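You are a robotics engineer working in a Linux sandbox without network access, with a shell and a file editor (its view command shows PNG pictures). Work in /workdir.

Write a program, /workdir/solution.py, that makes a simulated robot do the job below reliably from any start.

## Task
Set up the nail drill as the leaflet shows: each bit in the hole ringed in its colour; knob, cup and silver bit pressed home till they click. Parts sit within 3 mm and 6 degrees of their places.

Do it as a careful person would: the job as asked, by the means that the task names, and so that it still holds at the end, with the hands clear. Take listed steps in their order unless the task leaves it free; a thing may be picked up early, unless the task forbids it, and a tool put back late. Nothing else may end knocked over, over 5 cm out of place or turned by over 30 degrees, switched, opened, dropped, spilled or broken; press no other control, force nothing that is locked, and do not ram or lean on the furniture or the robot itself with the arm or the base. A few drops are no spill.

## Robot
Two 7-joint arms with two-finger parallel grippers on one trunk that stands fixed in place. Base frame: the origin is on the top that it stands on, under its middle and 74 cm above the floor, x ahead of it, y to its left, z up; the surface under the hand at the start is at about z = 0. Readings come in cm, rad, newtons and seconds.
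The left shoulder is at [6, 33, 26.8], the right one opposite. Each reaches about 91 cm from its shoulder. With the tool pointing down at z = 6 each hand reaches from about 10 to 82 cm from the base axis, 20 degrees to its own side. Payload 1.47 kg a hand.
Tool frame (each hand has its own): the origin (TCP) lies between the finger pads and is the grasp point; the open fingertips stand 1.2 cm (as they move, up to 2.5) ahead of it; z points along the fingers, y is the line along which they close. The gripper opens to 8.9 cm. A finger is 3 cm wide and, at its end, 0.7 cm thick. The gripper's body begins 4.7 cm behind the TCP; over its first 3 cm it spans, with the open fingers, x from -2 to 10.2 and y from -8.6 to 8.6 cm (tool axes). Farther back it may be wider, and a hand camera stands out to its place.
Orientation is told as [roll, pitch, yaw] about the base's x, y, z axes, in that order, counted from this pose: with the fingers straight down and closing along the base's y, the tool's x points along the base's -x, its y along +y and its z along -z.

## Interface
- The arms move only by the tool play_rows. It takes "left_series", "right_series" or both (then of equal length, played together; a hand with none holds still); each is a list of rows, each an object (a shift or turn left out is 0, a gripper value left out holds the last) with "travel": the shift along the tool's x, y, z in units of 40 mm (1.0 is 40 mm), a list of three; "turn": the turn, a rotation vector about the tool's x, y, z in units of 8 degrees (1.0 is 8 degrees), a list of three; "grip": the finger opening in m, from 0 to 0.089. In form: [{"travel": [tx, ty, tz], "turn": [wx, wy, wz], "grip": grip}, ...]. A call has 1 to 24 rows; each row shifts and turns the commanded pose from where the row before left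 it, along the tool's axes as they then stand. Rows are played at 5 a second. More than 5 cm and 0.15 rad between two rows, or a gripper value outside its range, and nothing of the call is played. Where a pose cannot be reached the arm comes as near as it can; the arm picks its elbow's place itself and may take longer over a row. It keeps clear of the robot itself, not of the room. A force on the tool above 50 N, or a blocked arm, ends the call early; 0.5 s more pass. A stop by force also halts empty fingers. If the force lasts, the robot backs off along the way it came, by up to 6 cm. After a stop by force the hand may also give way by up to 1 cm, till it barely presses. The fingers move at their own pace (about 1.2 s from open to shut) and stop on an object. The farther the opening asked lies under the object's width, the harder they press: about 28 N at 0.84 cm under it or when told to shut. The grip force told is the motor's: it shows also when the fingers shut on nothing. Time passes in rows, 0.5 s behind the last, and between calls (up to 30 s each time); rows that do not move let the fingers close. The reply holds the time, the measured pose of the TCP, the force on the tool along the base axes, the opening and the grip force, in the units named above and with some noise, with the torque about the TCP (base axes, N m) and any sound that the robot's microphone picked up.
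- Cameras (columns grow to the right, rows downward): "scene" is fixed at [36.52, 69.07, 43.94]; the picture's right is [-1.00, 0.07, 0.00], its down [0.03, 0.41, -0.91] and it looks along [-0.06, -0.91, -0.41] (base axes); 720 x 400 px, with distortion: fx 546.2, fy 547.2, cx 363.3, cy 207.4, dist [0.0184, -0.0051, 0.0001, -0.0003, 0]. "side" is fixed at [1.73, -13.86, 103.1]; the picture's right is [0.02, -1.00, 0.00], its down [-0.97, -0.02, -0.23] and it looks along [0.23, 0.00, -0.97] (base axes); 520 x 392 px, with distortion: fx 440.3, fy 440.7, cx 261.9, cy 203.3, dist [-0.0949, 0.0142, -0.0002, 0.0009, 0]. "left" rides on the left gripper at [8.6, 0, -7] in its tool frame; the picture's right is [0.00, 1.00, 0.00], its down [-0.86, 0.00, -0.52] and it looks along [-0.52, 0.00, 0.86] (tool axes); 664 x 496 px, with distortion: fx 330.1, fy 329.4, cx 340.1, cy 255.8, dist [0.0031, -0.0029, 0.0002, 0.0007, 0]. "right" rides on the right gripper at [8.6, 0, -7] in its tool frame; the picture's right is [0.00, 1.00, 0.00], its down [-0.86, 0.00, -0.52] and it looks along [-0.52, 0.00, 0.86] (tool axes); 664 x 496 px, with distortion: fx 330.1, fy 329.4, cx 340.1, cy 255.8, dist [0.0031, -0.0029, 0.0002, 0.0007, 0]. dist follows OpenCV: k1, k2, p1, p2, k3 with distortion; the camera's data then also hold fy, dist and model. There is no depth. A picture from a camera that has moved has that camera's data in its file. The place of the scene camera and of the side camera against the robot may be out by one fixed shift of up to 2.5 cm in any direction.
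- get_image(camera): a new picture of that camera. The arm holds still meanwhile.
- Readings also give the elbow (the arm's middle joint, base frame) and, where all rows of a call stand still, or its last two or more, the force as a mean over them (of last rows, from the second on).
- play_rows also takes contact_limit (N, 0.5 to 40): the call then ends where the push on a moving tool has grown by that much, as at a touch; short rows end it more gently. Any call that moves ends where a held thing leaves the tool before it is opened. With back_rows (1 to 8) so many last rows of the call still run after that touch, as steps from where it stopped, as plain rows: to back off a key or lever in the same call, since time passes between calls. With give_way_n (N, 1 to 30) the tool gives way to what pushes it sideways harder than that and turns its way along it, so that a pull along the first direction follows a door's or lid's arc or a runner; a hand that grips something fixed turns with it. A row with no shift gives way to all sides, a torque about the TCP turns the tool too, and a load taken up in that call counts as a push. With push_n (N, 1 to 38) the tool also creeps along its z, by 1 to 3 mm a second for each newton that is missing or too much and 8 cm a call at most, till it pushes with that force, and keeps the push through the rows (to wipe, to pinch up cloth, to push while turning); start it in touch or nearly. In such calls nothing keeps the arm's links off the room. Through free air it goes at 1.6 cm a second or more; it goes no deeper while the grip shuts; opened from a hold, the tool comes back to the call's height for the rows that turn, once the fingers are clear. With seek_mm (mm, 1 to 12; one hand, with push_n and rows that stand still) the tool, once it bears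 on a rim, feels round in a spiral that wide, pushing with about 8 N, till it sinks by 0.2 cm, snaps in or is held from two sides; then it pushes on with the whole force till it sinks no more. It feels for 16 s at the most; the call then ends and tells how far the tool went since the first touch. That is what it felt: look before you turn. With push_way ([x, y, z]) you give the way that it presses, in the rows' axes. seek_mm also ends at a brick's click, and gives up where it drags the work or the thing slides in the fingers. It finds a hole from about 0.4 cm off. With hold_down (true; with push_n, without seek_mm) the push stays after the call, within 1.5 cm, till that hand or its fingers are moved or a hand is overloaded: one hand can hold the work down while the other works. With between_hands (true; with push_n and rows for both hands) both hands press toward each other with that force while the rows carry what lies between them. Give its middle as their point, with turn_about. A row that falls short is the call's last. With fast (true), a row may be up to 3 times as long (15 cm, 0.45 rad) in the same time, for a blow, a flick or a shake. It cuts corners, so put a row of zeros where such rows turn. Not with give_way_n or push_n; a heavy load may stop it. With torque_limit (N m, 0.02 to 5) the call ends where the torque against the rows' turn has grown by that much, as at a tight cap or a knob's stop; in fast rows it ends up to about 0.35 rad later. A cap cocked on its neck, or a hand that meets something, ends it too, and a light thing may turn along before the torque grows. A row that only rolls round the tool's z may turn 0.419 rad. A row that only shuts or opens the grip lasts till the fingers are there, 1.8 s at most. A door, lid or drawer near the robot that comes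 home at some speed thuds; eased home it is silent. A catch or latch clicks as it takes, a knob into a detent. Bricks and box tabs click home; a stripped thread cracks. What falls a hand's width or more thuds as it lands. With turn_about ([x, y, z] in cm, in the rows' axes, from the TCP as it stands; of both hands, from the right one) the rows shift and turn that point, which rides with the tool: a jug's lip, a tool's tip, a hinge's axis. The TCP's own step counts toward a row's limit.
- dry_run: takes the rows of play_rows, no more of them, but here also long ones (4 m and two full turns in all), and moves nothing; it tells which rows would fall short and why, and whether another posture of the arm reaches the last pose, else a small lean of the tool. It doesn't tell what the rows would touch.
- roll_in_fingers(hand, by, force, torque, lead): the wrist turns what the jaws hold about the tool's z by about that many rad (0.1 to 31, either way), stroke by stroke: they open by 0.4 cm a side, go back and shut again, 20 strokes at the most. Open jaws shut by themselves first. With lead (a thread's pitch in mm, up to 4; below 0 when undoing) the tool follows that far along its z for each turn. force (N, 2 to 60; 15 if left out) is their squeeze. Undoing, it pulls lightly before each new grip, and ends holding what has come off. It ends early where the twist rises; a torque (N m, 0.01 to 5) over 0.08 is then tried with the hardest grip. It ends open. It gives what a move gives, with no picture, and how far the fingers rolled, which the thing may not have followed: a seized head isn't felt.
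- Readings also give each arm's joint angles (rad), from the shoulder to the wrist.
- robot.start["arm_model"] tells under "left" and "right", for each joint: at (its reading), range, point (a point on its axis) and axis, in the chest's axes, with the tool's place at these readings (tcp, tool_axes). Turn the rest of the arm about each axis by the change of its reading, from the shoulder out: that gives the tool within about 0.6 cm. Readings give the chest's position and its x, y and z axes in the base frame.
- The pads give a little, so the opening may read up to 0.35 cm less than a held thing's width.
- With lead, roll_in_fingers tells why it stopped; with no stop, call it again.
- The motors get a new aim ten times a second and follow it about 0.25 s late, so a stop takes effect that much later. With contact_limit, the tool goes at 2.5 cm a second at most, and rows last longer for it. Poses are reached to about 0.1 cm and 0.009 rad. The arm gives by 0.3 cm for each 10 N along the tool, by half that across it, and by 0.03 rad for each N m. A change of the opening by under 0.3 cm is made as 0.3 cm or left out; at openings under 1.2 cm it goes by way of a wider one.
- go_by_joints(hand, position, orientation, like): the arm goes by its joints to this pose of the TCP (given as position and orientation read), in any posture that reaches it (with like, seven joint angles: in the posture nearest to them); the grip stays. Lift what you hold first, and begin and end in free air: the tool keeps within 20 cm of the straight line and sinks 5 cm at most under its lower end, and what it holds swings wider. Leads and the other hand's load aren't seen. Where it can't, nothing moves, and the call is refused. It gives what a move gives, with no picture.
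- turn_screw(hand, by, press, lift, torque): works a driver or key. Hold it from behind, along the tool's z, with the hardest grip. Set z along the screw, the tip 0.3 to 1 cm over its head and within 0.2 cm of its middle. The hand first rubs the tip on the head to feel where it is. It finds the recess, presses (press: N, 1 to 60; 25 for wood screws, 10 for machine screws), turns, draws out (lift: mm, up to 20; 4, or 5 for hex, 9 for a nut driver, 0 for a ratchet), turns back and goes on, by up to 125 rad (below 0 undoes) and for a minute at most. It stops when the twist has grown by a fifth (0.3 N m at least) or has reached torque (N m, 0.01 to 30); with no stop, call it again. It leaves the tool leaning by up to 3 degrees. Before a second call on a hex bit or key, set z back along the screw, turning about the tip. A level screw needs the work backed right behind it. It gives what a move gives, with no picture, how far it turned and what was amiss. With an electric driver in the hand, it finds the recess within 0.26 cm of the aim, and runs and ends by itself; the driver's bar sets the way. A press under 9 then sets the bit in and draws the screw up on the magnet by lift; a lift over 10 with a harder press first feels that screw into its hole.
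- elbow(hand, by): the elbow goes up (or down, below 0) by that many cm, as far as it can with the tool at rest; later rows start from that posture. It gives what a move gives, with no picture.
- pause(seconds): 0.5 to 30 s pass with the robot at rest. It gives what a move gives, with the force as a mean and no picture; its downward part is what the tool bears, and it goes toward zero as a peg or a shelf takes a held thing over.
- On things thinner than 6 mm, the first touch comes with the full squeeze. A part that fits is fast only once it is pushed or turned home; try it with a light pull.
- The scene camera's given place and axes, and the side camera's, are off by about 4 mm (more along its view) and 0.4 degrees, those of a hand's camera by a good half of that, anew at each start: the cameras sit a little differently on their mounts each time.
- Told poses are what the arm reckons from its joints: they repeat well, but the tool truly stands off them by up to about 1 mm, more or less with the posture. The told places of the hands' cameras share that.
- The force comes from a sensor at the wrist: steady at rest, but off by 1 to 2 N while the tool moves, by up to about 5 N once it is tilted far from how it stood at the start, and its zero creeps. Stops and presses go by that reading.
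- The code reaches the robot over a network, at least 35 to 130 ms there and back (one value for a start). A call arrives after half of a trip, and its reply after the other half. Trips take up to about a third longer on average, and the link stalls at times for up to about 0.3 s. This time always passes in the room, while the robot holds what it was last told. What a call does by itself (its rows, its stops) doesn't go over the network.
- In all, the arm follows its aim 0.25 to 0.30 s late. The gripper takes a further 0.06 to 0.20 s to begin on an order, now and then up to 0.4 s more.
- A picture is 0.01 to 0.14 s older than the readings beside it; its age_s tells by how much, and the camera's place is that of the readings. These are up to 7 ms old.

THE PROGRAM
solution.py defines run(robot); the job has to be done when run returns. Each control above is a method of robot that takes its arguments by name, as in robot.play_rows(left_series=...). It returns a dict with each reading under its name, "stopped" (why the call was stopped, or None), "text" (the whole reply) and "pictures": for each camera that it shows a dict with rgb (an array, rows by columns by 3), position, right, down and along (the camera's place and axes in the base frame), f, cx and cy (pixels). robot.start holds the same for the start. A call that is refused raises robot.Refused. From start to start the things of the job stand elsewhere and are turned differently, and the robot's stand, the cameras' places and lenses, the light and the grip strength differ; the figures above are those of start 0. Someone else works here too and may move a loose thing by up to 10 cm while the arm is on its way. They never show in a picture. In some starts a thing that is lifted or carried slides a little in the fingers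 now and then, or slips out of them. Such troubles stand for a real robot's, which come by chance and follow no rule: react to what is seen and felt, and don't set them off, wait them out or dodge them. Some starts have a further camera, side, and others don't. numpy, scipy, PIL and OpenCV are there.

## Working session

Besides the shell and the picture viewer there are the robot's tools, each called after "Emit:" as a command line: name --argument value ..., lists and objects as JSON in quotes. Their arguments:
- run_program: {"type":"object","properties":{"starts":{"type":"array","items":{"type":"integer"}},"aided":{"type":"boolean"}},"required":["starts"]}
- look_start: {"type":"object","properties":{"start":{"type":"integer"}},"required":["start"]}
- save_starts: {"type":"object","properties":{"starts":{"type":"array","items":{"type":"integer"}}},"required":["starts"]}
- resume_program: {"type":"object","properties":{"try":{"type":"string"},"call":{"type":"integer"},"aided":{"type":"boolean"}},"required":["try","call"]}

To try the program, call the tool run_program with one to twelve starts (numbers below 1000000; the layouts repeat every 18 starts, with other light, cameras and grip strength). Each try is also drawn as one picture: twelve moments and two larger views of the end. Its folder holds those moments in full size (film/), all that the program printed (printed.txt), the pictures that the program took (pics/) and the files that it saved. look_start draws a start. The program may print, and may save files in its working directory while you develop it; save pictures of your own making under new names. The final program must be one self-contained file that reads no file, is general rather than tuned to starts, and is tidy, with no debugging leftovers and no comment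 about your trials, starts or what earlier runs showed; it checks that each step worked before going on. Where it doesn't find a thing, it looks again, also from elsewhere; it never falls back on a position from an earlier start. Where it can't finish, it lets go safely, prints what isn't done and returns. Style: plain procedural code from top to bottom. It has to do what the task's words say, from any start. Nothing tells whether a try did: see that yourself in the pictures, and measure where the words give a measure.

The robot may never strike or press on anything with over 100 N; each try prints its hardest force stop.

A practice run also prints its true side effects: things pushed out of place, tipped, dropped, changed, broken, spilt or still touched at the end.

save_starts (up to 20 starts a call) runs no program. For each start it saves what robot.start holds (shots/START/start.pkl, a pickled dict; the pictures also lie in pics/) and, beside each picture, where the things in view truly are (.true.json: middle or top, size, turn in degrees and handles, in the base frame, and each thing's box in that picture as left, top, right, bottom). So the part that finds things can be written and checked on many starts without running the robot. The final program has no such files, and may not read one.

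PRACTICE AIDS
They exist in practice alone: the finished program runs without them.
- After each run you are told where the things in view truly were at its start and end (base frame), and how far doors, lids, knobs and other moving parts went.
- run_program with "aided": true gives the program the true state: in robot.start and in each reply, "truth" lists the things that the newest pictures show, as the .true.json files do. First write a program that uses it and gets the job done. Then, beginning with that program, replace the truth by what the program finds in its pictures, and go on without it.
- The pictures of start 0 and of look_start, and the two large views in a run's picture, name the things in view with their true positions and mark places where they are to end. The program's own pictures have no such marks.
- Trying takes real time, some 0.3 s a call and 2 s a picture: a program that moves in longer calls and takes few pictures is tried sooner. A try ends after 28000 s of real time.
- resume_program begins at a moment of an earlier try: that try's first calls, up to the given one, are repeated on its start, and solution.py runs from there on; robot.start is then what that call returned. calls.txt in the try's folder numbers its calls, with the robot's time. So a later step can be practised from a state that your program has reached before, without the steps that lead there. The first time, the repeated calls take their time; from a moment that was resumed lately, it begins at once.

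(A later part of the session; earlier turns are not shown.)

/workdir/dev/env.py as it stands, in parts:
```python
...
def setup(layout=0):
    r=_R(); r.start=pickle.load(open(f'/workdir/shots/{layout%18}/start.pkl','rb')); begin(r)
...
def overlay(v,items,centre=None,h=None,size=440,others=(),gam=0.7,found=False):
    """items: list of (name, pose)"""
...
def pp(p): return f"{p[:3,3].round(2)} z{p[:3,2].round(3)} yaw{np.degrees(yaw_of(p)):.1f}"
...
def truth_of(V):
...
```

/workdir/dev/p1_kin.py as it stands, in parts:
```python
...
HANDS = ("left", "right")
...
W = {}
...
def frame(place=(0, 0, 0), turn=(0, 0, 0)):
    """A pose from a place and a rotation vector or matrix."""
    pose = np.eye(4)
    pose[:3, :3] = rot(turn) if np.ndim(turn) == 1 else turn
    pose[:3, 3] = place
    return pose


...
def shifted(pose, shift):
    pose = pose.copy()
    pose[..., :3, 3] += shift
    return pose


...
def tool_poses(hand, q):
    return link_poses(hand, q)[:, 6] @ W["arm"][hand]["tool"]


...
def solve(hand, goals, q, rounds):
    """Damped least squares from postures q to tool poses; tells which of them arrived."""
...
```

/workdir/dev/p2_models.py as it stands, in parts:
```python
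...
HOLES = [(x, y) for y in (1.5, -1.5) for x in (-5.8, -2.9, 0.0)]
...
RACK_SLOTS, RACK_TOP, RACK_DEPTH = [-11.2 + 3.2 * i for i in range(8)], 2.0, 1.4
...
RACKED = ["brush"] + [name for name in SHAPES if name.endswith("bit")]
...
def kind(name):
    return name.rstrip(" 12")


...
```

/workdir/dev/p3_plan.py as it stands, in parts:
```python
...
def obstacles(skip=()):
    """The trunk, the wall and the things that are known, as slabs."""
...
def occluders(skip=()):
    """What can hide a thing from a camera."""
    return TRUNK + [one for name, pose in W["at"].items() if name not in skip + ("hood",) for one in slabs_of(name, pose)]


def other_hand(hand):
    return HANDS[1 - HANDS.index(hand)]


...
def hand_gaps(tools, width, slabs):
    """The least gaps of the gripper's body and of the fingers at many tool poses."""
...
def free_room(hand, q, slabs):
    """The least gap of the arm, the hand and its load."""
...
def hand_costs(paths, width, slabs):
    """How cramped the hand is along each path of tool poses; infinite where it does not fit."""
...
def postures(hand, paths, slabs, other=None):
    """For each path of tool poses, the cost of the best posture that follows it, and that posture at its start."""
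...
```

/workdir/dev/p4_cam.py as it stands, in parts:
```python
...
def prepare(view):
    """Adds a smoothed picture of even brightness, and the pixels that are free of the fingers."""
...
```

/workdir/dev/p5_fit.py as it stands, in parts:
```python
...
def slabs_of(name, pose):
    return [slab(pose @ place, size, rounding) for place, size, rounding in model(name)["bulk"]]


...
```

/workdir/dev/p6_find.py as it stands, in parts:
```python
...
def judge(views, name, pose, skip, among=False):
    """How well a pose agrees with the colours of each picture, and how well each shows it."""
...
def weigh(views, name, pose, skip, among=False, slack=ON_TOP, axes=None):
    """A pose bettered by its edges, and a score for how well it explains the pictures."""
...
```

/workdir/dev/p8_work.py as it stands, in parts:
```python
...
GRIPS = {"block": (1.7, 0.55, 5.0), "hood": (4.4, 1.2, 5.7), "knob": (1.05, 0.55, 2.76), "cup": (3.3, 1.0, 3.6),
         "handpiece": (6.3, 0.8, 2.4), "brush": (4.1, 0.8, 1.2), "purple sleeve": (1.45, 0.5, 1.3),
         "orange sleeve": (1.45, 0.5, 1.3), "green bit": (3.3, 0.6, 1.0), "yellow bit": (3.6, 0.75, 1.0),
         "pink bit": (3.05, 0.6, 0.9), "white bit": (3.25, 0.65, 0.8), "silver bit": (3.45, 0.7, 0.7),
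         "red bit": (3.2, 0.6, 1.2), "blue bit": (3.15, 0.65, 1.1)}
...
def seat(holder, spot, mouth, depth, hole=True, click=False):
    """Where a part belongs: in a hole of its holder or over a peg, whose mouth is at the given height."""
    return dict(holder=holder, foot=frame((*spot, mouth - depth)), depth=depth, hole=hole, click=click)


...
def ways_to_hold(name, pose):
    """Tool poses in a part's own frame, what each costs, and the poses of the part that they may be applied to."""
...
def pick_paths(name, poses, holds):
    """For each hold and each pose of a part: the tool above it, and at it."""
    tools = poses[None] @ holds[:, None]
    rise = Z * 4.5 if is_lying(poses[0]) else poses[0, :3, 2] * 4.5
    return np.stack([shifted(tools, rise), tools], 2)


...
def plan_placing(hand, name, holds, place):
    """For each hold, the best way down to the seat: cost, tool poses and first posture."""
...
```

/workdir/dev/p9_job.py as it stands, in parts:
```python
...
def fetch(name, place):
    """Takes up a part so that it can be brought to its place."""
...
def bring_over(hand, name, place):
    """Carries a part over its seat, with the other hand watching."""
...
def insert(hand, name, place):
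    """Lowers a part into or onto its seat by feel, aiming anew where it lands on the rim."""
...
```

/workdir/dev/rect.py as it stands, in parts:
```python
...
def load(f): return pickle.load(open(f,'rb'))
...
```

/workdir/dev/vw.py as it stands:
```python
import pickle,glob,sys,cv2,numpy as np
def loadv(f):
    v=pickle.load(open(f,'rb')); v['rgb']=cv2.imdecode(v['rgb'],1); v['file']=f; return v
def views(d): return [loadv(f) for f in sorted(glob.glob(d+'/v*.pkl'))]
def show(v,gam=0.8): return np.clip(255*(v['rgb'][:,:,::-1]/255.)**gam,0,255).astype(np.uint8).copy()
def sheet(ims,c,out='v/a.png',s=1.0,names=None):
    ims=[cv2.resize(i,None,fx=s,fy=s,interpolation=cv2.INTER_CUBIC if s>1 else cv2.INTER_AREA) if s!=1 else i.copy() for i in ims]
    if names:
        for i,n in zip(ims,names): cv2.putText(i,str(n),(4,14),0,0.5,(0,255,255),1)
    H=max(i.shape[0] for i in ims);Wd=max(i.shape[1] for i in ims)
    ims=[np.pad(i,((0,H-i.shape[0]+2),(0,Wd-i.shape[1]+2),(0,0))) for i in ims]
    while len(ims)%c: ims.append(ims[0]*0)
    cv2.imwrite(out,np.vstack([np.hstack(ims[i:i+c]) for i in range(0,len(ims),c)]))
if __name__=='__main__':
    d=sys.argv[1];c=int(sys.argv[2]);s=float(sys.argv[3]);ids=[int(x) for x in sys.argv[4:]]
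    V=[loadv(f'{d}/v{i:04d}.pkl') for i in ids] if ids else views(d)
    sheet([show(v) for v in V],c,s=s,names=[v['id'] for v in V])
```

```bash
cd /workdir && sed -n '/plan block/,$p' runs/010_start0/log.txt | cut -c1-250; cat > dev/ks.py <<'E'
import sys,glob,cv2,numpy as np
sys.path.insert(0,'/workdir/dev')
from vw import sheet
d=sys.argv[1]; lo=int(sys.argv[2]) if len(sys.argv)>2 else 0; hi=int(sys.argv[3]) if len(sys.argv)>3 else 9999
c=int(sys.argv[4]) if len(sys.argv)>4 else 2; s=float(sys.argv[5]) if len(sys.argv)>5 else 0.8
fs=[f for f in sorted(glob.glob(f'/workdir/runs/{d}/k*.jpg')) if lo<=int(f[-8:-4])<=hi]
sheet([cv2.imread(f) for f in fs],c,out='/workdir/v/a.png',s=s); print(len(fs))
E
python dev/ks.py 010_start0
```

```text
[  38   92.3   125 cpu  49] plan block right 0.4 [-0.    0.    3.43] z[ 0.  0. -1.] yaw180.0
[  39   94.9   126 cpu  49]     play r 1  [64.99, -0.91, 29.24] F [-0.1, -0.6, -0.9] w 6.61 g 0.0   
[  40   97.2   128 cpu  49]     go_b r 0  [19.02, 13.37, 7.94] F [0.2, -0.2, -0.1] w 6.61 g 0.0  dq0.05 q[ 1.3  0.3  0.   2.2 -0.   0.7 -0.2]  
[  41   97.2   129 cpu  49]     look right [18.99 13.31  7.95] z[ 0. -0. -1.] yaw84.0
[  41   97.2   129 cpu  49] recheck block 0.68 [19.07 13.42 -0.  ] z[0. 0. 1.] yaw-96.2 -> [19.08 13.58  0.1 ] z[0. 0. 1.] yaw-96.1
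[  42   98.5   130 cpu  49]     play r 1  [19.11, 13.57, 6.94] F [0.2, -0.1, -0.1] w 6.61 g 0.2   
[  43  101.1   132 cpu  49]     play r 10 {'contact_limit': 5} [19.15, 13.63, 3.48] F [-0.1, 0.0, 0.0] w 6.61 g 0.1   
[  43  101.1   132 cpu  49] pick landing [ 0.07  0.05 -0.05]
[  44  103.0   134 cpu  49]     play r 1  [19.15, 13.64, 3.5] F [0.1, -0.2, 0.4] w 4.99 g 27.8   
[  45  104.8   136 cpu  49]     play r 6  [19.15, 13.65, 8.02] F [0.0, -0.1, -1.3] w 4.99 g 27.7   
[  46  106.7   139 cpu  50]     go_b r 0  [32.55, -11.39, 19.93] F [0.0, 0.0, -1.1] w 4.99 g 27.6  dq0.01 q[ 0.7 -0.4  0.   2.5  0.   1.  -0.9]  
[  47  107.7   141 cpu  50]     go_b r 0  [32.55, -11.33, 12.94] F [0.2, -0.2, -0.9] w 4.99 g 27.7  dq0.02 q[ 0.7 -0.3  0.   2.6  0.   0.8 -0.9]  
[  48  116.1   154 cpu  56]     go_b l 0  [42.63, 0.68, 15.15] F [-1.3, -3.5, -3.4] w 8.87 g 0.1  dq0.02 q[ 0.3  0.4  0.   2.   1.   1.4 -0.2]  
[  48  116.1   154 cpu  56] watch cost 3.7 of 0.7
[  49  116.1   155 cpu  56]     look left [42.61  0.62 15.19] z[-0.51 -0.69 -0.52] yaw-14.6
[  50  116.1   156 cpu  56]     look right [ 32.51 -11.38  12.93] z[ 0.   -0.01 -1.  ] yaw90.1
[  50  116.1   157 cpu  56]     track base [   0.69    0.91 1850.88] first 0.69 moved [-0.16  0.    0.06] [ 0.    0.   -0.05]
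[  50  116.1   157 cpu  56]     view shift [ 0.11  0.   -0.01]
[  50  116.1   157 cpu  56]     view shift [ 0.   -0.04 -0.06]
[  50  116.1   158 cpu  57]     track block [   0.72    0.93 2485.88] first 0.72 moved [0.01 0.02 0.12] [-0.35 -0.08  0.25]
[  50  116.1   158 cpu  57]   part vs seat [0.2  0.   5.35] z[-0.  0.  1.] yaw0.2
[  51  119.7   161 cpu  57]     play r 5  [32.48, -11.15, 9.18] F [0.1, 0.0, -1.0] w 4.99 g 27.5   
[  52  119.7   162 cpu  57]     look left [42.61  0.64 15.22] z[-0.51 -0.69 -0.52] yaw-14.5
[  53  119.7   163 cpu  58]     look right [ 32.45 -11.21   9.19] z[ 0.  0. -1.] yaw90.1
[  53  119.7   163 cpu  58]     track base [   0.64    0.86 1414.23] first 0.64 moved [ 0.02 -0.03 -0.04] [ 0.    0.   -0.02]
[  53  119.7   163 cpu  58]     view shift [0.05 0.03 0.02]
[  53  119.7   163 cpu  58]     view shift [-0.   -0.01 -0.01]
[  53  119.7   164 cpu  58]     track block [   0.7     0.94 2494.25] first 0.7 moved [ 0.05 -0.03 -0.05] [-0.04  0.15 -0.11]
[  53  119.7   164 cpu  58]   part vs seat [-0.   -0.06  1.59] z[0.   0.01 1.  ] yaw0.2
[  54  124.4   169 cpu  58]     play r 16 {'contact_limit': 7} [32.54, -11.13, 7.89] F [-0.1, -0.3, 0.5] w 4.99 g 27.9  STOP stopped in row 15 (right hand): the force on the tool changed by as much as was asked; the 
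[  54  124.4   169 cpu  58]   inserted to 0.3 short 0.0 of 0.8 [-0.01  0.02  0.3 ] z[ 0. -0.  1.] yaw-0.3
[  55  125.6   171 cpu  58]     play r 1  [32.54, -11.13, 7.89] F [-0.1, -0.1, 0.0] w 5.68 g 0.0   
[  56  127.6   172 cpu  58]     play r 7  [32.53, -11.13, 12.87] F [0.4, -0.3, -0.1] w 5.68 g 0.0   
[  57  127.6   173 cpu  59]     look left [42.61  0.64 15.23] z[-0.51 -0.69 -0.52] yaw-14.6
[  58  127.6   174 cpu  59]     look right [ 32.51 -11.2   12.85] z[ 0.01 -0.   -1.  ] yaw89.6
[  58  127.6   175 cpu  59]     track base [   0.68    0.87 1820.95] first 0.68 moved [-0.    0.    0.01] [ 0.    0.   -0.01]
[  58  127.6   175 cpu  59]     view shift [0.05 0.04 0.02]
[  58  127.6   175 cpu  59]     view shift [-0.   -0.   -0.06]
[  58  127.6   175 cpu  60]     track block [   0.73    0.95 2505.16] first 0.73 moved [-0.02  0.03  0.24] [-0.1  -0.02 -0.24]
[  58  127.6   175 cpu  60] PLACED block 0.73 [-0.02  0.03  0.24] z[-0.  0.  1.] yaw-0.2
[  58  127.6   175 cpu  60] checkpoint
[  58  127.6   175 cpu  60] plan red bit left inf [-2.11  0.    3.66] z[ 0.99  0.   -0.14] yaw180.0
[  58  127.6   175 cpu  60] TROUBLE there is no way to take the red bit
[  58  127.6   176 cpu  60] plan red bit left inf [-2.11  0.    3.66] z[ 0.99  0.   -0.14] yaw180.0
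[  58  127.6   176 cpu  60] TROUBLE there is no way to take the red bit
[  58  127.6   176 cpu  60] plan red bit left inf [-2.11  0.    3.66] z[ 0.99  0.   -0.14] yaw180.0
[  58  127.6   176 cpu  60] TROUBLE there is no way to take the red bit
[  58  127.6   176 cpu  60] GAVE UP the red bit could not be set in
[  58  127.6   176 cpu  60] checkpoint
[  58  127.6   176 cpu  61] plan blue bit left 3.8 [-2.18  0.    4.12] z[ 0.68  0.   -0.74] yaw180.0
[  59  131.6   179 cpu  61]     go_b r 0  [32.47, -21.18, 26.88] F [0.0, -0.5, 0.3] w 5.68 g 0.0  dq0.00 q[ 0.6 -0.7 -0.1  2.5 -0.1  1.3 -1.1]  
[  60  134.0   181 cpu  61]     go_b r 0  [21.96, -50.07, 38.0] F [0.1, 0.0, -0.3] w 5.68 g 0.0  dq0.05 q[-0.7 -0.8 -0.1  2.3 -0.   1.7 -1.5]  
[  61  135.6   182 cpu  61]     play l 1  [42.63, 0.7, 15.17] F [-1.8, -3.4, -3.4] w 2.67 g 0.1   
[  62  136.7   183 cpu  61]     go_b l 0  [42.69, 0.71, 22.14] F [-1.4, -3.7, -3.6] w 2.67 g 0.1  dq0.01 q[ 0.3  0.3  0.   1.9  0.9  1.5 -0. ]  
[  63  140.4   185 cpu  61]     go_b l 0  [8.03, -8.1, 7.34] F [-0.8, 0.1, -0.3] w 2.67 g 0.0  dq0.07 q[ 1.3  0.4 -0.1  2.   0.5  1.3 -2.7]  
[  64  140.4   187 cpu  61]     look left [ 8.01 -8.06  7.33] z[-0.56  0.3  -0.77] yaw152.0
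[  64  140.4   187 cpu  61] recheck blue bit 0.48 [ 4.71 -6.31  0.13] z[ 0.88 -0.47  0.13] yaw62.0 -> [ 4.59 -6.22  0.13] z[ 0.89 -0.45  0.13] yaw63.2
[  65  141.5   188 cpu  61]     play l 1  [8.01, -7.92, 6.2] F [-0.9, 0.1, -0.4] w 2.67 g 0.0   
[  66  144.8   190 cpu  61]     play l 15 {'contact_limit': 5} [7.98, -7.93, 2.91] F [-0.8, 0.5, 0.6] w 2.67 g 0.7  STOP stopped in row 14 (left hand): the force on the tool changed by as much as was asked; the  
[  66  144.8   190 cpu  61] pick landing [-0.   -0.    0.08]
[  67  146.2   191 cpu  61]     play l 1  [7.97, -7.93, 2.91] F [-0.7, 0.3, 0.0] w 1.13 g 27.6   
[  68  148.0   193 cpu  61]     play l 6  [7.93, -7.91, 7.36] F [-1.1, 0.3, -0.6] w 1.13 g 27.6   
[  69  149.5   195 cpu  61]     go_b l 0  [15.95, -7.96, 19.44] F [-0.8, -0.1, -0.5] w 1.13 g 27.7  dq0.04 q[ 1.2  0.3 -0.1  1.8  0.4  1.6 -2.6]  
[  70  152.6   198 cpu  61]     go_b l 0  [28.89, -5.35, 15.16] F [0.9, -1.5, -0.9] w 1.13 g 27.6  dq0.19 q[ 1.1 -0.   0.2  2.4 -1.1  0.8 -1.1]  
[  71  155.4   202 cpu  62]     go_b r 0  [39.82, -13.17, 28.51] F [2.1, 2.8, 1.8] w 5.68 g 0.1  dq0.04 q[ 0.4  0.5  0.1  1.3  0.   2.2 -1.8]  
[  72  157.3   204 cpu  62]     go_b r 0  [39.84, -3.27, 14.52] F [2.3, 3.1, 1.9] w 5.68 g 0.1  dq0.06 q[ 0.5  0.8  0.2  1.2  0.1  2.  -1.7]  
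[  72  157.3   204 cpu  62] watch cost 2.0 of 1.5
[  73  157.3   206 cpu  62]     look left [28.95 -5.36 15.16] z[ 0.67 -0.01 -0.74] yaw180.0
[  74  157.3   207 cpu  62]     look right [39.89 -3.28 14.44] z[-0.7  -0.34 -0.63] yaw127.9
[  74  157.3   208 cpu  62]     track block [   0.71    0.88 2461.49] first 0.71 moved [-0.02  0.03 -0.1 ] [ 0.   -0.   -0.19]
[  74  157.3   208 cpu  62]     view shift [ 0.01 -0.04  0.03]
[  74  157.3   208 cpu  62]     view shift [-0.01 -0.02 -0.05]
[  74  157.3   208 cpu  63]     track blue bit [  0.58   0.93 343.98] first 0.58 moved [0.1  0.01 0.02] [ 0.47 -0.41  0.  ]
[  74  157.3   208 cpu  63]   part vs seat [0.01 0.06 6.15] z[ 0.01 -0.01  1.  ] yaw90.2
[  75  160.3   212 cpu  63]     play l 5  [28.89, -5.33, 11.23] F [1.0, -1.3, -0.7] w 1.13 g 27.5   
[  76  160.3   214 cpu  63]     look left [28.91 -5.32 11.23] z[ 0.67 -0.01 -0.74] yaw179.9
[  77  160.3   215 cpu  63]     look right [39.88 -3.29 14.43] z[-0.7  -0.34 -0.63] yaw127.9
[  77  160.3   215 cpu  64]     track block [   0.73    0.9  2375.77] first 0.73 moved [-0.01 -0.01  0.01] [ 0.   0.  -0.1]
[  77  160.3   216 cpu  64]     view shift [ 0.02 -0.03  0.01]
[  77  160.3   216 cpu  64]     view shift [-0.   -0.02 -0.06]
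[  77  160.3   216 cpu  64]     track blue bit [  0.61   0.96 303.33] first 0.61 moved [-0.01  0.    0.  ] [ 0.12 -0.57 -0.  ]
[  77  160.3   216 cpu  64]   part vs seat [-0.03  0.08  2.22] z[ 0.01 -0.01  1.  ] yaw90.3
[  78  165.4   223 cpu  64]     play l 16 {'contact_limit': 7} [28.82, -5.33, 9.51] F [1.0, -1.2, -0.5] w 1.13 g 28.3   
[  78  165.4   223 cpu  64]   inserted to 0.46 short 0.39 of 1.5 [ 0.   -0.06  0.46] z[0. 0. 1.] yaw90.2
[  79  166.4   225 cpu  64]     play l 1  [28.82, -5.33, 9.51] F [1.0, -1.2, -0.8] w 1.77 g 0.1   
[  80  168.2   227 cpu  64]     play l 6  [28.72, -5.3, 14.52] F [1.0, -1.2, -1.0] w 1.77 g 0.1   
[  81  168.2   229 cpu  64]     look left [28.77 -5.32 14.54] z[ 0.66 -0.01 -0.75] yaw-179.6
[  82  168.2   230 cpu  64]     look right [39.88 -3.28 14.43] z[-0.7  -0.34 -0.63] yaw127.9
[  82  168.2   231 cpu  65]     track block [   0.71    0.89 2290.13] first 0.71 moved [ 0.03 -0.02 -0.01] [-0.   0.   0.3]
[  82  168.2   231 cpu  65]     view shift [ 0.01 -0.04  0.03]
[  82  168.2   231 cpu  65]     view shift [-0.03 -0.02 -0.05]
[  82  168.2   231 cpu  65]     track blue bit [  0.72   0.92 189.29] first 0.72 moved [-0.04 -0.05 -0.  ] [-2.86  0.67  0.  ]
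[  82  168.2   231 cpu  65] PLACED blue bit 0.72 [ 0.12 -0.06  0.  ] z[-0.05  0.01  1.  ] yaw90.2
[  82  168.2   231 cpu  65] checkpoint
[  82  168.2   232 cpu  66] plan green bit left 0.2 [-0.    0.    5.21] z[ 0.  0. -1.] yaw180.0
[  83  172.2   235 cpu  66]     go_b r 0  [39.85, -13.23, 28.49] F [2.1, 2.9, 1.7] w 5.68 g 0.1  dq0.01 q[ 0.4  0.5  0.1  1.3  0.   2.2 -1.8]  
[  84  175.2   239 cpu  66]     go_b r 0  [22.06, -49.98, 37.97] F [0.1, -0.1, -0.1] w 5.68 g 0.1  dq0.06 q[-0.7 -0.8 -0.1  2.3 -0.   1.7 -1.5]  
[  85  176.4   241 cpu  66]     play l 1  [28.75, -5.29, 14.5] F [1.0, -1.3, -1.0] w 2.55 g 0.0   
[  86  177.5   242 cpu  66]     go_b l 0  [28.64, -5.35, 21.55] F [1.0, -1.0, -0.7] w 2.55 g 0.1  dq0.00 q[ 1.1 -0.2  0.2  2.4 -0.9  0.9 -1.3]  
[  87  179.2   244 cpu  66]     go_b l 0  [36.54, 12.65, 10.35] F [-0.1, 0.2, 0.0] w 2.55 g 0.0  dq0.01 q[ 0.6 -0.1 -0.   2.6 -0.   0.7 -0.9]  
[  88  179.2   245 cpu  66]     look left [36.54 12.63 10.32] z[-0.01  0.02 -1.  ] yaw-88.7
[  88  179.2   246 cpu  67] review rack [0.77] [6.32] [36.31 14.29  0.  ] z[0. 0. 1.] yaw-88.9 -> [36.29 14.41  0.  ] z[0. 0. 1.] yaw-89.0
[  88  179.2   246 cpu  67] recheck green bit 0.61 [36.46 12.85  0.61] z[ 0.01 -0.02  1.  ] yaw-89.0 -> [36.36 12.65  0.6 ] z[0.01 0.01 1.  ] yaw-89.0
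[  89  181.0   247 cpu  67]     play l 1  [36.48, 12.66, 9.12] F [-0.2, -0.1, 0.2] w 2.55 g 0.0   
[  90  183.4   250 cpu  67]     play l 9 {'contact_limit': 5} [36.39, 12.66, 5.86] F [-0.2, -0.2, 0.0] w 2.55 g 0.0   
[  90  183.4   250 cpu  67] pick landing [-0.01 -0.03  0.05]
[  91  184.8   252 cpu  67]     play l 1  [36.39, 12.66, 5.86] F [-0.2, -0.1, -0.1] w 0.99 g 27.4   
[  92  186.6   255 cpu  67]     play l 6  [36.4, 12.72, 10.33] F [-0.3, 0.1, -0.4] w 0.99 g 28.2   
[  93  187.7   257 cpu  67]     go_b l 0  [36.39, 12.71, 17.34] F [0.0, 0.1, -0.3] w 0.99 g 27.9  dq0.00 q[ 0.6 -0.3 -0.   2.5  0.   0.9 -1. ]  
[  94  189.6   260 cpu  67]     go_b l 0  [34.06, -5.4, 16.05] F [0.0, -0.1, -0.1] w 0.99 g 27.6  dq0.13 q[ 0.8  0.1  0.1  2.1 -0.   0.9 -1.8]  
[  94  189.6   266 cpu  73] TROUBLE the green bit cannot be watched
[  94  189.6   274 cpu  81] TROUBLE the green bit cannot be watched
[  94  189.6   280 cpu  88] TROUBLE the green bit cannot be watched
[  94  189.6   280 cpu  88] GAVE UP the green bit could not be set in
[  95  211.8   306 cpu  88]     go_b l 0  [43.42, 30.71, 29.8] F [0.0, -0.3, -0.2] w 0.99 g 27.9  dq0.02 q[ 0.  -0.4  0.   2.2 -0.   1.3 -1.7]  
[  96  213.6   310 cpu  88]     go_b l 0  [21.94, 49.97, 37.99] F [-0.1, -0.2, -0.3] w 0.99 g 28.1  dq0.05 q[-0.7 -0.8 -0.1  2.3 -0.   1.7 -1.5]  
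6
```

View /workdir/v/a.png

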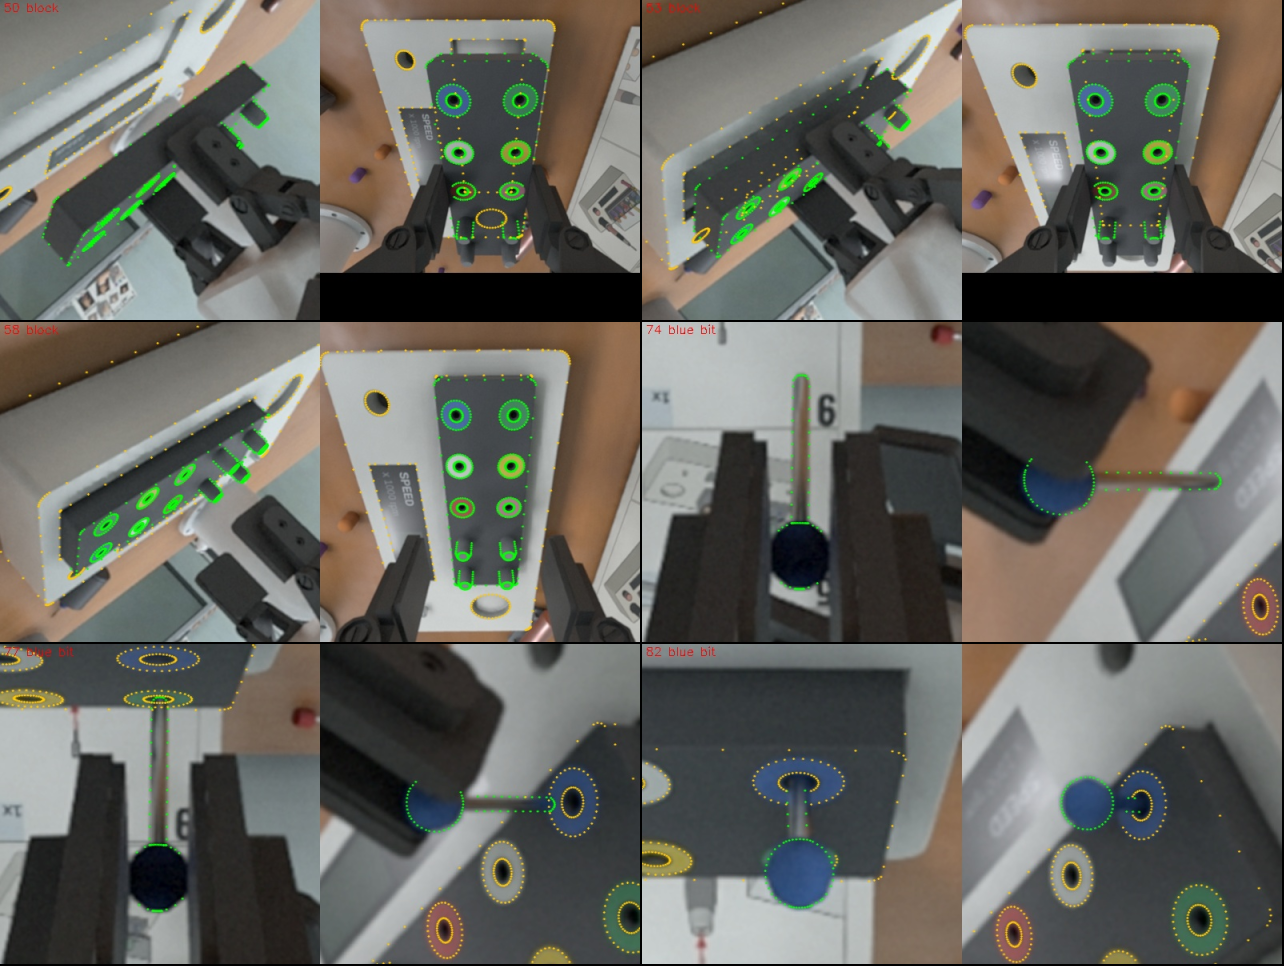

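```bash
cd /workdir && cat dev/t14.py; ls shots shots/0 shots/0/pics; python - <<'E'
import json,glob
for l in range(18):
    names={}
    for f in glob.glob(f'/workdir/shots/{l}/pics/*.true.json'):
        for t in json.load(open(f))['things']:
            names[(t['name'],tuple(t['centre']))]=1
    print(l,len(names),sorted(set(n for n,_ in names)) if l==0 else '')
E
grep -E "leaflet|found base" runs/010_start0/log.txt
```

```text
exec(open('/workdir/dev/env.py').read())
SEATS=lambda:[('block',seat('base',RECESS,5,0.8))]+[(n+' bit',seat('block',HOLES[i],2,1.5)) for n,i in(('red',5),('blue',3),('green',0),('yellow',1),('pink',2),('white',4))]+[(n,seat('block',PEGS[i],3.4,1.4,False)) for n,i in(('orange sleeve 1',0),('purple sleeve 1',2),('orange sleeve 2',1),('purple sleeve 2',3))]+[('hood',seat('block',(0,0),2,1.2,False)),('knob',seat('base',SHAFT,6,0.9,False)),('brush',seat('base',BRUSH_HOLE,5,2)),('cup',seat('base',WELL,5,1)),('handpiece',seat('cup',(0,0),4.4,4)),('silver bit',seat('handpiece',(0,0),12,1.5))]
for d in sorted(glob.glob('runs/00[78]*'))[int(sys.argv[1]):int(sys.argv[2])]:
    setup(int(d.split('start')[1]))
    V=[prepare(v) for v in views(d) if v['width']>8];T=truth_of(V)
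    f=f'dev/cache_{d[-2:]}.pkl'
    if not os.path.exists(f):
        W['views']=V[:4];identify(['base'],4);W['views']=V;W['at']['leaflet']=find_leaflet(V);take_stock(V);identify(['rack','cup','handpiece'],len(V),rests=1)
        pickle.dump((W['at'],W['walls']),open(f,'wb'))
    W['at'],W['walls']=pickle.load(open(f,'rb'))
    for n,p in T.items():
        if n not in('leaflet','cup','rest'): W['at'][n]=p
    if 'silver bit' not in T: W['at']['silver bit']=shifted(T['green bit'],T['green bit'][:3,3]-T['white bit'][:3,3])
    W['at']['rest']=frame(apply(T['handpiece'],Z*4.6)*(1,1,0),Z*np.arctan2(T['handpiece'][1,2],T['handpiece'][0,2]))
    def travel(h,q): W['q'][h]=q
    for h in HANDS: park(h)
    out=[];t=time.time()
    for n,s in SEATS():
        p=plan_fetch(n,s)
        tilt=np.degrees(np.arccos(-p['hold'][2,2]))
        out.append(f"{n[:4]}:{p['hand'][0]}{p['cost']:.1f}"+(f"/{tilt:.0f}{'u' if p['hold'][2,0]>0 else 'd'}" if tilt>1 else '')+('' if np.isfinite(p['cost']) else f"(pick {plan_fetch(n,None)['cost']:.1f})"))
        W['at'][n]=home(s)
    print(d[-2:],f'{time.time()-t:.0f}s',' '.join(out))
shots:
0
1
10
11
12
13
14
15
16
17
2
3
4
5
6
7
8
9

shots/0:
pics
start.pkl

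shots/0/pics:
000_left.json
000_left.png
000_left.true.json
000_right.json
000_right.png
000_right.true.json
000_scene.json
000_scene.png
000_scene.true.json
000_side.json
000_side.png
000_side.true.json
0 16 ['bit block', 'blue ball bit', 'charging cup', 'clear hood', 'drill handpiece', 'green bullet bit', 'orange sanding sleeve', 'pink cone bit', 'purple sanding sleeve', 'red drum bit', 'speed knob', 'white flame bit', 'wire brush', 'yellow barrel bit']
1 16 
2 16 
3 16 
4 16 
5 16 
6 16 
7 16 
8 16 
9 16 
10 16 
11 16 
12 16 
13 16 
14 16 
15 16 
16 16 
17 16 
[  26   28.9    43 cpu   8] found base 0.74 [ 30.55 -15.15   0.01] z[0. 0. 1.] yaw-89.9
[  26   28.9    43 cpu   9] leaflet 0.62 0.67 1159 [ 45.21 -24.66   0.02] z[0. 0. 1.] yaw-90.3
```

```bash
cd /workdir && cat > dev/fake.py <<'E'
exec(open('/workdir/dev/env.py').read())
VERB=[0]
def log(*a):
    if VERB[0]: print(*a)
def keep(*a): pass
def checkpoint(): pass
COUNT=dict(swing=0)
def swing(hand,goal):
    W['q'][hand]=goal; W['tool'][hand]=tool_poses(hand,goal)[0]; COUNT['swing']+=1
def move(hand,*legs,width=None,**o):
    for goal,_ in legs:
        q,ok=solve(hand,goal[None],W['q'][hand][None],12)
        if not ok[0]: print('   !! move not reached',hand)
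        W['q'][hand]=q[0]; W['tool'][hand]=goal.copy()
    if width is not None: W['width'][hand]=width
    return dict(stopped=None,text='click')
def set_width(hand,w):
    W['width'][hand]=w if w>0 else GRIPS[kind(W['wanted'])][2]
    return dict(stopped=None,text='')
def play(hand,rows,**o): return dict(stopped=None,text='click')
def look(hand): return None
def review(view,wanted): W['wanted']=wanted
def measure_grip(hand,place): return 0
def look_at_seat(*a): return []
def track(views,name,pose,*a): return pose,1
def load(f):
    W.update(pickle.load(open(f,'rb')),views=[])
E
cat > dev/t15.py <<'E'
exec(open('/workdir/dev/fake.py').read())
load('runs/010_start0/c0082.pkl'); VERB[0]=1
print({k:pp(v) for k,v in W['at'].items() if k in('leaflet','base','red bit')}, W['walls'])
name='red bit'; place=seat('block',HOLES[5],2,1.5)
holds,costs,poses=ways_to_hold(name,W['at'][name])
for hand in HANDS:
    paths=pick_paths(name,poses,holds)
    print(hand,hand_costs(paths[:,0],2.8,obstacles((name,))))
    print(postures(hand,paths[:,0],obstacles((name,)),W['park'][other_hand(hand)])[0])
    print(plan_placing(hand,name,holds,place)[0])
print([round(np.degrees(np.arccos(-h[2,2]))) for h in holds])
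name='green bit';place=seat('block',HOLES[0],2,1.5)
fetch(name,place)
_r=route
def route(hand,goal):
    t=time.time();w=_r(hand,goal);print('route',hand,goal,free_room(hand,np.array([W['q'][hand],goal]),obstacles()),pp(tool_poses(hand,goal)[0]),None if w is None else len(w),round(time.time()-t,1));return w
bring_over('left',name,place)
E
python dev/t15.py
```

```text
{'base': '[ 30.52 -15.     0.05] z[0. 0. 1.] yaw-90.0', 'leaflet': '[ 45.21 -24.66   0.02] z[0. 0. 1.] yaw-90.3', 'red bit': '[62.84  6.04  0.6 ] z[-0.381 -0.925  0.   ] yaw-22.4'} [array([   1.,    0.,    0.,  -98.,    0.,    1.,    0.,    0.,    0.,    0.,    1., -100.,   20.,  200.,  100.,    0.])]
left [inf inf inf inf inf inf inf inf inf inf inf inf inf inf]
[inf inf inf inf inf inf inf inf inf inf inf inf inf inf]
[  inf   inf   inf 3.643 3.47  2.688 2.658 2.421 2.323 2.185 1.906 1.849 1.184 1.301]
right [inf inf inf inf inf inf inf inf inf inf inf inf inf inf]
[inf inf inf inf inf inf inf inf inf inf inf inf inf inf]
[  inf   inf   inf 3.622 3.046 2.888 2.474 2.738 2.164 1.973 1.737 1.257 0.925 0.839]
[82, 82, 74, 74, 66, 66, 58, 58, 50, 50, 42, 42, 34, 34]
plan green bit left 0.2 [-0.    0.    5.21] z[ 0.  0. -1.] yaw180.0
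pick landing [0. 0. 0.]
route left [ 0.937  0.097  0.001  2.127  0.002  0.918 -1.815] [-0.7    2.853] [34.08 -5.38 16.1 ] z[-0.002 -0.    -1.   ] yaw-157.7 2 0.1
route right [ 1.819  0.678 -0.245  1.963 -0.759  1.619  1.976] [9.462 2.696] [24.26  1.23  9.02] z[ 0.763 -0.613 -0.207] yaw37.2 None 0.7
route right [ 1.819  0.678 -0.245  1.963 -0.759  1.619  1.976] [9.462 2.696] [24.26  1.23  9.02] z[ 0.763 -0.613 -0.207] yaw37.2 None 0.5
the right arm has no free way
route right [ 1.589  0.391 -0.054  2.131 -0.807  1.501  2.019] [9.462 1.741] [24.78  0.5  11.65] z[ 0.713 -0.543 -0.443] yaw20.6 None 0.4
route right [ 1.589  0.391 -0.054  2.131 -0.807  1.501  2.019] [9.462 1.741] [24.78  0.5  11.65] z[ 0.713 -0.543 -0.443] yaw20.6 None 0.5
the right arm has no free way
route right [ 1.64   0.49  -0.085  2.076 -0.835  1.536  2.661] [9.462 1.477] [24.95  1.35 10.44] z[ 0.753 -0.547 -0.365] yaw-36.2 None 0.6
route right [ 1.64   0.49  -0.085  2.076 -0.835  1.536  2.661] [9.462 1.477] [24.95  1.35 10.44] z[ 0.753 -0.547 -0.365] yaw-36.2 None 0.7
the right arm has no free wayTraceback (most recent call last):
  File "/workdir/dev/t15.py", line 17, in <module>
    bring_over('left',name,place)
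    ~~~~~~~~~~^^^^^^^^^^^^^^^^^^^
  File "/workdir/dev/p9_job.py", line 179, in bring_over
    watch(hand, name, place)
    ~~~~~^^^^^^^^^^^^^^^^^^^
  File "/workdir/dev/p9_job.py", line 102, in watch
    raise Trouble(f"the {name} cannot be watched")
Trouble: the green bit cannot be watched
```

```bash
cd /workdir && cat > dev/t15.py <<'E'
exec(open('/workdir/dev/fake.py').read())
load('runs/010_start0/c0082.pkl'); VERB[0]=1
name='red bit'; place=seat('block',HOLES[5],2,1.5)
holds,costs,poses=ways_to_hold(name,W['at'][name])
paths=pick_paths(name,poses,holds)
print(hand_gaps(paths[:,0,1],2.8,obstacles((name,))))
for n,p in W['at'].items():
    print(n,pp(p),hand_gaps(paths[:1,0,1],2.8,slabs_of(n,p)))
V=[prepare(v) for v in views('runs/010_start0') if v['width']>8 and v['id']<38]
T=truth_of(V);print(pp(T['leaflet']) if 'leaflet' in T else T.keys())
sheet([overlay(v,[('leaflet',W['at']['leaflet'])],centre=np.array([332,248]),h=332,size=500) for v in V],3,names=[v['id'] for v in V],s=0.9)
E
python dev/t15.py
```

```text
(array([-1.453, -3.508, -2.512, -3.381, -3.871, -3.249, -4.126, -4.544, -5.426, -5.426, -5.982, -5.982, -6.473, -6.473]), array([0.21 , 0.21 , 0.206, 0.206, 0.201, 0.201, 0.196, 0.196, 0.192, 0.192, 0.187, 0.187, 0.183, 0.183]))
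base [ 30.52 -15.     0.05] z[0. 0. 1.] yaw-90.0 (array([4.6]), array([0.21]))
leaflet [ 45.21 -24.66   0.02] z[0. 0. 1.] yaw-90.3 (array([-1.453]), array([0.21]))
rack [36.31 14.29  0.  ] z[0. 0. 1.] yaw-88.9 (array([7.1]), array([0.21]))
handpiece [ 40.37 -30.8    1.8 ] z[-0.367 -0.93   0.   ] yaw-21.5 (array([4.6]), array([0.21]))
rest [ 38.68 -35.08   0.  ] z[0. 0. 1.] yaw-111.5 (array([4.6]), array([0.21]))
hood [46.03 12.58  0.01] z[0. 0. 1.] yaw-80.6 (array([6.74]), array([0.21]))
cup [ 15.72 -10.31   1.78] z[-0.666  0.746  0.   ] yaw-138.2 (array([4.6]), array([0.21]))
purple sleeve 1 [ 22.62 -47.85  -0.  ] z[0. 0. 1.] yaw-142.6 (array([4.6]), array([0.21]))
purple sleeve 2 [ 15.2  -20.23  -0.  ] z[0. 0. 1.] yaw-119.1 (array([4.6]), array([0.21]))
orange sleeve 1 [ 39.79 -20.26  -0.  ] z[0. 0. 1.] yaw-127.0 (array([4.6]), array([0.21]))
orange sleeve 2 [ 19.68 -16.4   -0.  ] z[0. 0. 1.] yaw108.4 (array([4.6]), array([0.21]))
brush [36.55  3.18  0.64] z[0.001 0.007 1.   ] yaw-88.9 (array([4.6]), array([0.21]))
green bit [36.48 12.74  0.61] z[ 0.01  -0.018  1.   ] yaw-88.9 (array([4.6]), array([0.21]))
yellow bit [36.31 22.32  0.6 ] z[-0.008 -0.016  1.   ] yaw-88.9 (array([4.6]), array([0.21]))
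pink bit [36.6   6.39  0.61] z[-0.01  -0.032  0.999] yaw-88.8 (array([4.6]), array([0.21]))
white bit [63.13  5.66  0.14] z[-0.46  -0.882  0.105] yaw-27.6 (array([5.956]), array([0.21]))
silver bit [36.49  9.59  0.6 ] z[-0.006 -0.033  0.999] yaw-88.8 (array([4.6]), array([0.21]))
knob [ 17.88 -52.19   0.  ] z[0. 0. 1.] yaw145.9 (array([4.6]), array([0.21]))
red bit [62.84  6.04  0.6 ] z[-0.381 -0.925  0.   ] yaw-22.4 (array([5.795]), array([0.21]))
block [ 32.54 -11.18   4.4 ] z[0.002 0.    1.   ] yaw-90.2 (array([4.6]), array([0.21]))
blue bit [31.  -5.5  4.9] z[0.013 0.05  0.999] yaw0.0 (array([4.6]), array([0.21]))
dict_keys(['block', 'green bit', 'yellow bit', 'pink bit', 'blue bit', 'white bit', 'red bit', 'brush', 'orange sleeve 1', 'orange sleeve 2', 'purple sleeve 1', 'purple sleeve 2', 'hood', 'handpiece', 'knob', 'cup'])
```

View /workdir/v/a.png

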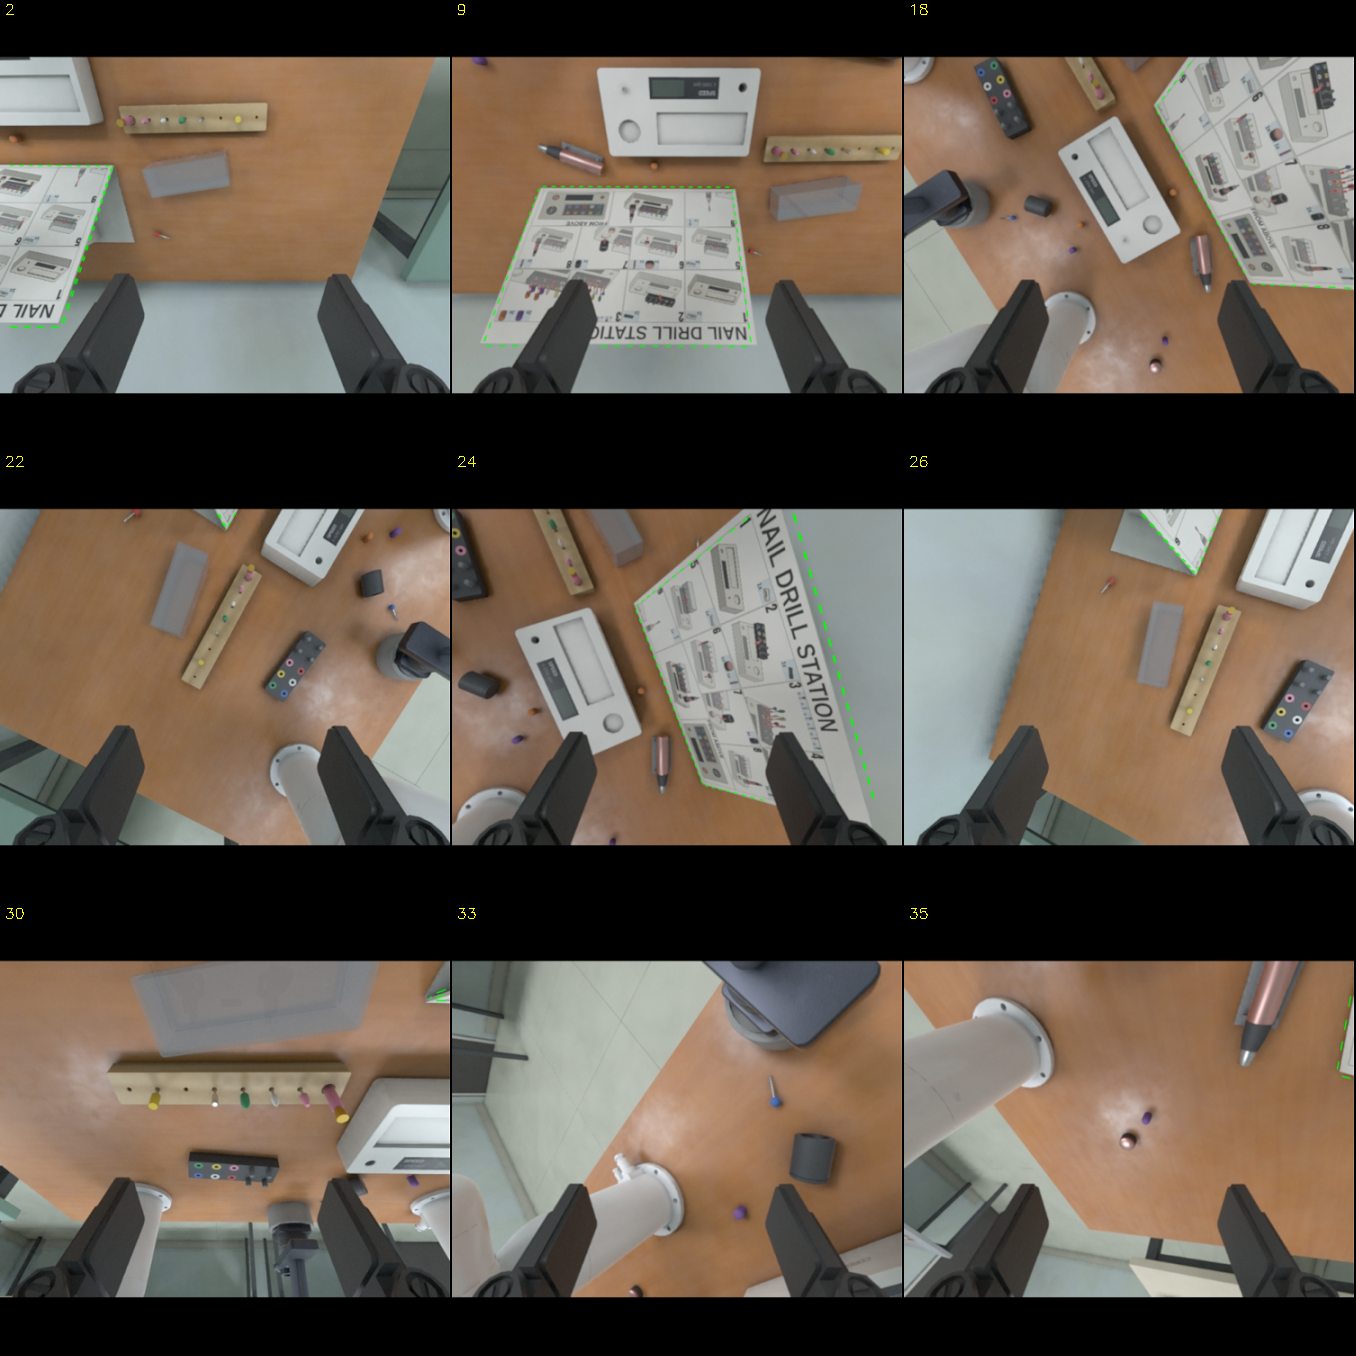

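```bash
cd /workdir && cat > dev/t16.py <<'E'
exec(open('/workdir/dev/env.py').read())
ims=[]
for d in ['runs/009_start0','runs/009_start25','runs/009_start29','runs/010_start0']:
    setup(int(d.split('start')[1]))
    V=[prepare(v) for v in views(d) if v['width']>8]
    k=[i for i,v in enumerate(V) if 'rack' in v['at']][0]
    v=V[k];W['at']=dict(V[k+1]['at']) if k+1<len(V) else dict(v['at'])
    for n in RACKED: W['at'].pop(n,None)
    for tilt in (0.04,0.1):
      print(d,v['id'],tilt);t=time.time()
      for n in ['white bit','silver bit','pink bit','green bit']:
        row=[];r0=[]
        for x in RACK_SLOTS:
            mouth=W['at']['rack']@frame((x,0,RACK_TOP))
            s0,w0=judge([v],n,shifted(mouth,-Z*RACK_DEPTH),(n,),True);r0.append(s0[0])
            s,p=weigh([v],n,shifted(mouth,-Z*RACK_DEPTH),(n,),True,(0.2,0.2,0.03,tilt,tilt,0),mouth);row.append(s)
            if tilt==0.1 and (n,round(x,1)) in(('white bit',-4.8),('silver bit',1.6)): ims.append(overlay(v,[(n,p)],size=300,others=occluders((n,))))
        print('  ',n.ljust(11),np.round(row,2),np.round(r0,2) if tilt<0.05 else '')
sheet(ims,4)
E
python dev/t16.py
```

```text
runs/009_start0 30 0.04
   white bit   [0.03 0.01 0.01 0.1  0.01 0.25 0.02 0.  ] [0.06 0.01 0.02 0.12 0.01 0.28 0.03 0.01]
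   silver bit  [0.17 0.   0.11 0.25 0.01 0.55 0.06 0.02] [0.38 0.01 0.24 0.26 0.02 0.63 0.12 0.03]
   pink bit    [0.03 0.01 0.01 0.01 0.01 0.02 0.61 0.18] [0.06 0.01 0.02 0.01 0.01 0.02 0.61 0.25]
   green bit   [0.02 0.02 0.01 0.01 0.62 0.02 0.03 0.01] [0.04 0.03 0.02 0.02 0.62 0.03 0.04 0.02]
runs/009_start0 30 0.1
   white bit   [0.03 0.01 0.01 0.1  0.01 0.26 0.02 0.  ] 
   silver bit  [0.2  0.01 0.12 0.25 0.01 0.57 0.08 0.02] 
   pink bit    [0.03 0.01 0.01 0.01 0.01 0.02 0.54 0.16] 
   green bit   [0.02 0.03 0.01 0.01 0.63 0.01 0.03 0.01] 
runs/009_start25 28 0.04
   white bit   [0.   0.01 0.24 0.02 0.18 0.02 0.01 0.05] [0.01 0.02 0.3  0.03 0.27 0.04 0.01 0.11]
   silver bit  [0.02 0.09 0.53 0.02 0.28 0.2  0.01 0.2 ] [0.03 0.13 0.6  0.03 0.32 0.3  0.01 0.41]
   pink bit    [0.13 0.58 0.03 0.02 0.02 0.01 0.01 0.04] [0.19 0.69 0.04 0.03 0.03 0.03 0.01 0.07]
   green bit   [0.01 0.02 0.03 0.58 0.02 0.02 0.02 0.04] [0.02 0.03 0.05 0.6  0.04 0.05 0.03 0.08]
runs/009_start25 28 0.1
   white bit   [0.   0.01 0.24 0.02 0.19 0.01 0.01 0.05] 
   silver bit  [0.02 0.1  0.53 0.02 0.28 0.21 0.01 0.21] 
   pink bit    [0.1  0.57 0.03 0.02 0.02 0.01 0.01 0.04] 
   green bit   [0.01 0.02 0.03 0.58 0.02 0.02 0.03 0.04] 
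runs/009_start29 29 0.04
   white bit   [0.03 0.   0.01 0.15 0.01 0.23 0.02 0.  ] [0.09 0.01 0.04 0.17 0.03 0.24 0.03 0.01]
   silver bit  [0.22 0.   0.16 0.3  0.02 0.54 0.07 0.02] [0.42 0.01 0.28 0.33 0.04 0.61 0.12 0.03]
   pink bit    [0.03 0.01 0.01 0.02 0.02 0.02 0.56 0.21] [0.08 0.01 0.03 0.02 0.02 0.03 0.55 0.27]
   green bit   [0.02 0.02 0.01 0.03 0.58 0.02 0.03 0.01] [0.06 0.03 0.04 0.03 0.55 0.04 0.04 0.02]
runs/009_start29 29 0.1
   white bit   [0.03 0.   0.01 0.15 0.01 0.2  0.02 0.  ] 
   silver bit  [0.23 0.01 0.16 0.3  0.02 0.55 0.09 0.02] 
   pink bit    [0.03 0.01 0.01 0.02 0.02 0.02 0.52 0.2 ] 
   green bit   [0.02 0.03 0.01 0.02 0.57 0.01 0.03 0.01] 
runs/010_start0 30 0.04
   white bit   [0.02 0.   0.01 0.1  0.01 0.27 0.02 0.  ] [0.08 0.01 0.03 0.15 0.02 0.33 0.03 0.01]
   silver bit  [0.19 0.01 0.11 0.26 0.01 0.58 0.09 0.02] [0.37 0.01 0.25 0.28 0.02 0.66 0.12 0.03]
   pink bit    [0.02 0.01 0.01 0.01 0.01 0.02 0.61 0.17] [0.07 0.02 0.03 0.01 0.01 0.02 0.71 0.25]
   green bit   [0.02 0.03 0.01 0.01 0.63 0.02 0.03 0.01] [0.05 0.03 0.03 0.02 0.65 0.04 0.04 0.02]
runs/010_start0 30 0.1
   white bit   [0.02 0.01 0.01 0.1  0.01 0.27 0.02 0.  ] 
   silver bit  [0.2  0.01 0.11 0.26 0.01 0.59 0.1  0.02] 
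   pink bit    [0.02 0.01 0.01 0.01 0.01 0.02 0.59 0.2 ] 
   green bit   [0.02 0.03 0.01 0.01 0.64 0.02 0.03 0.01] 
```

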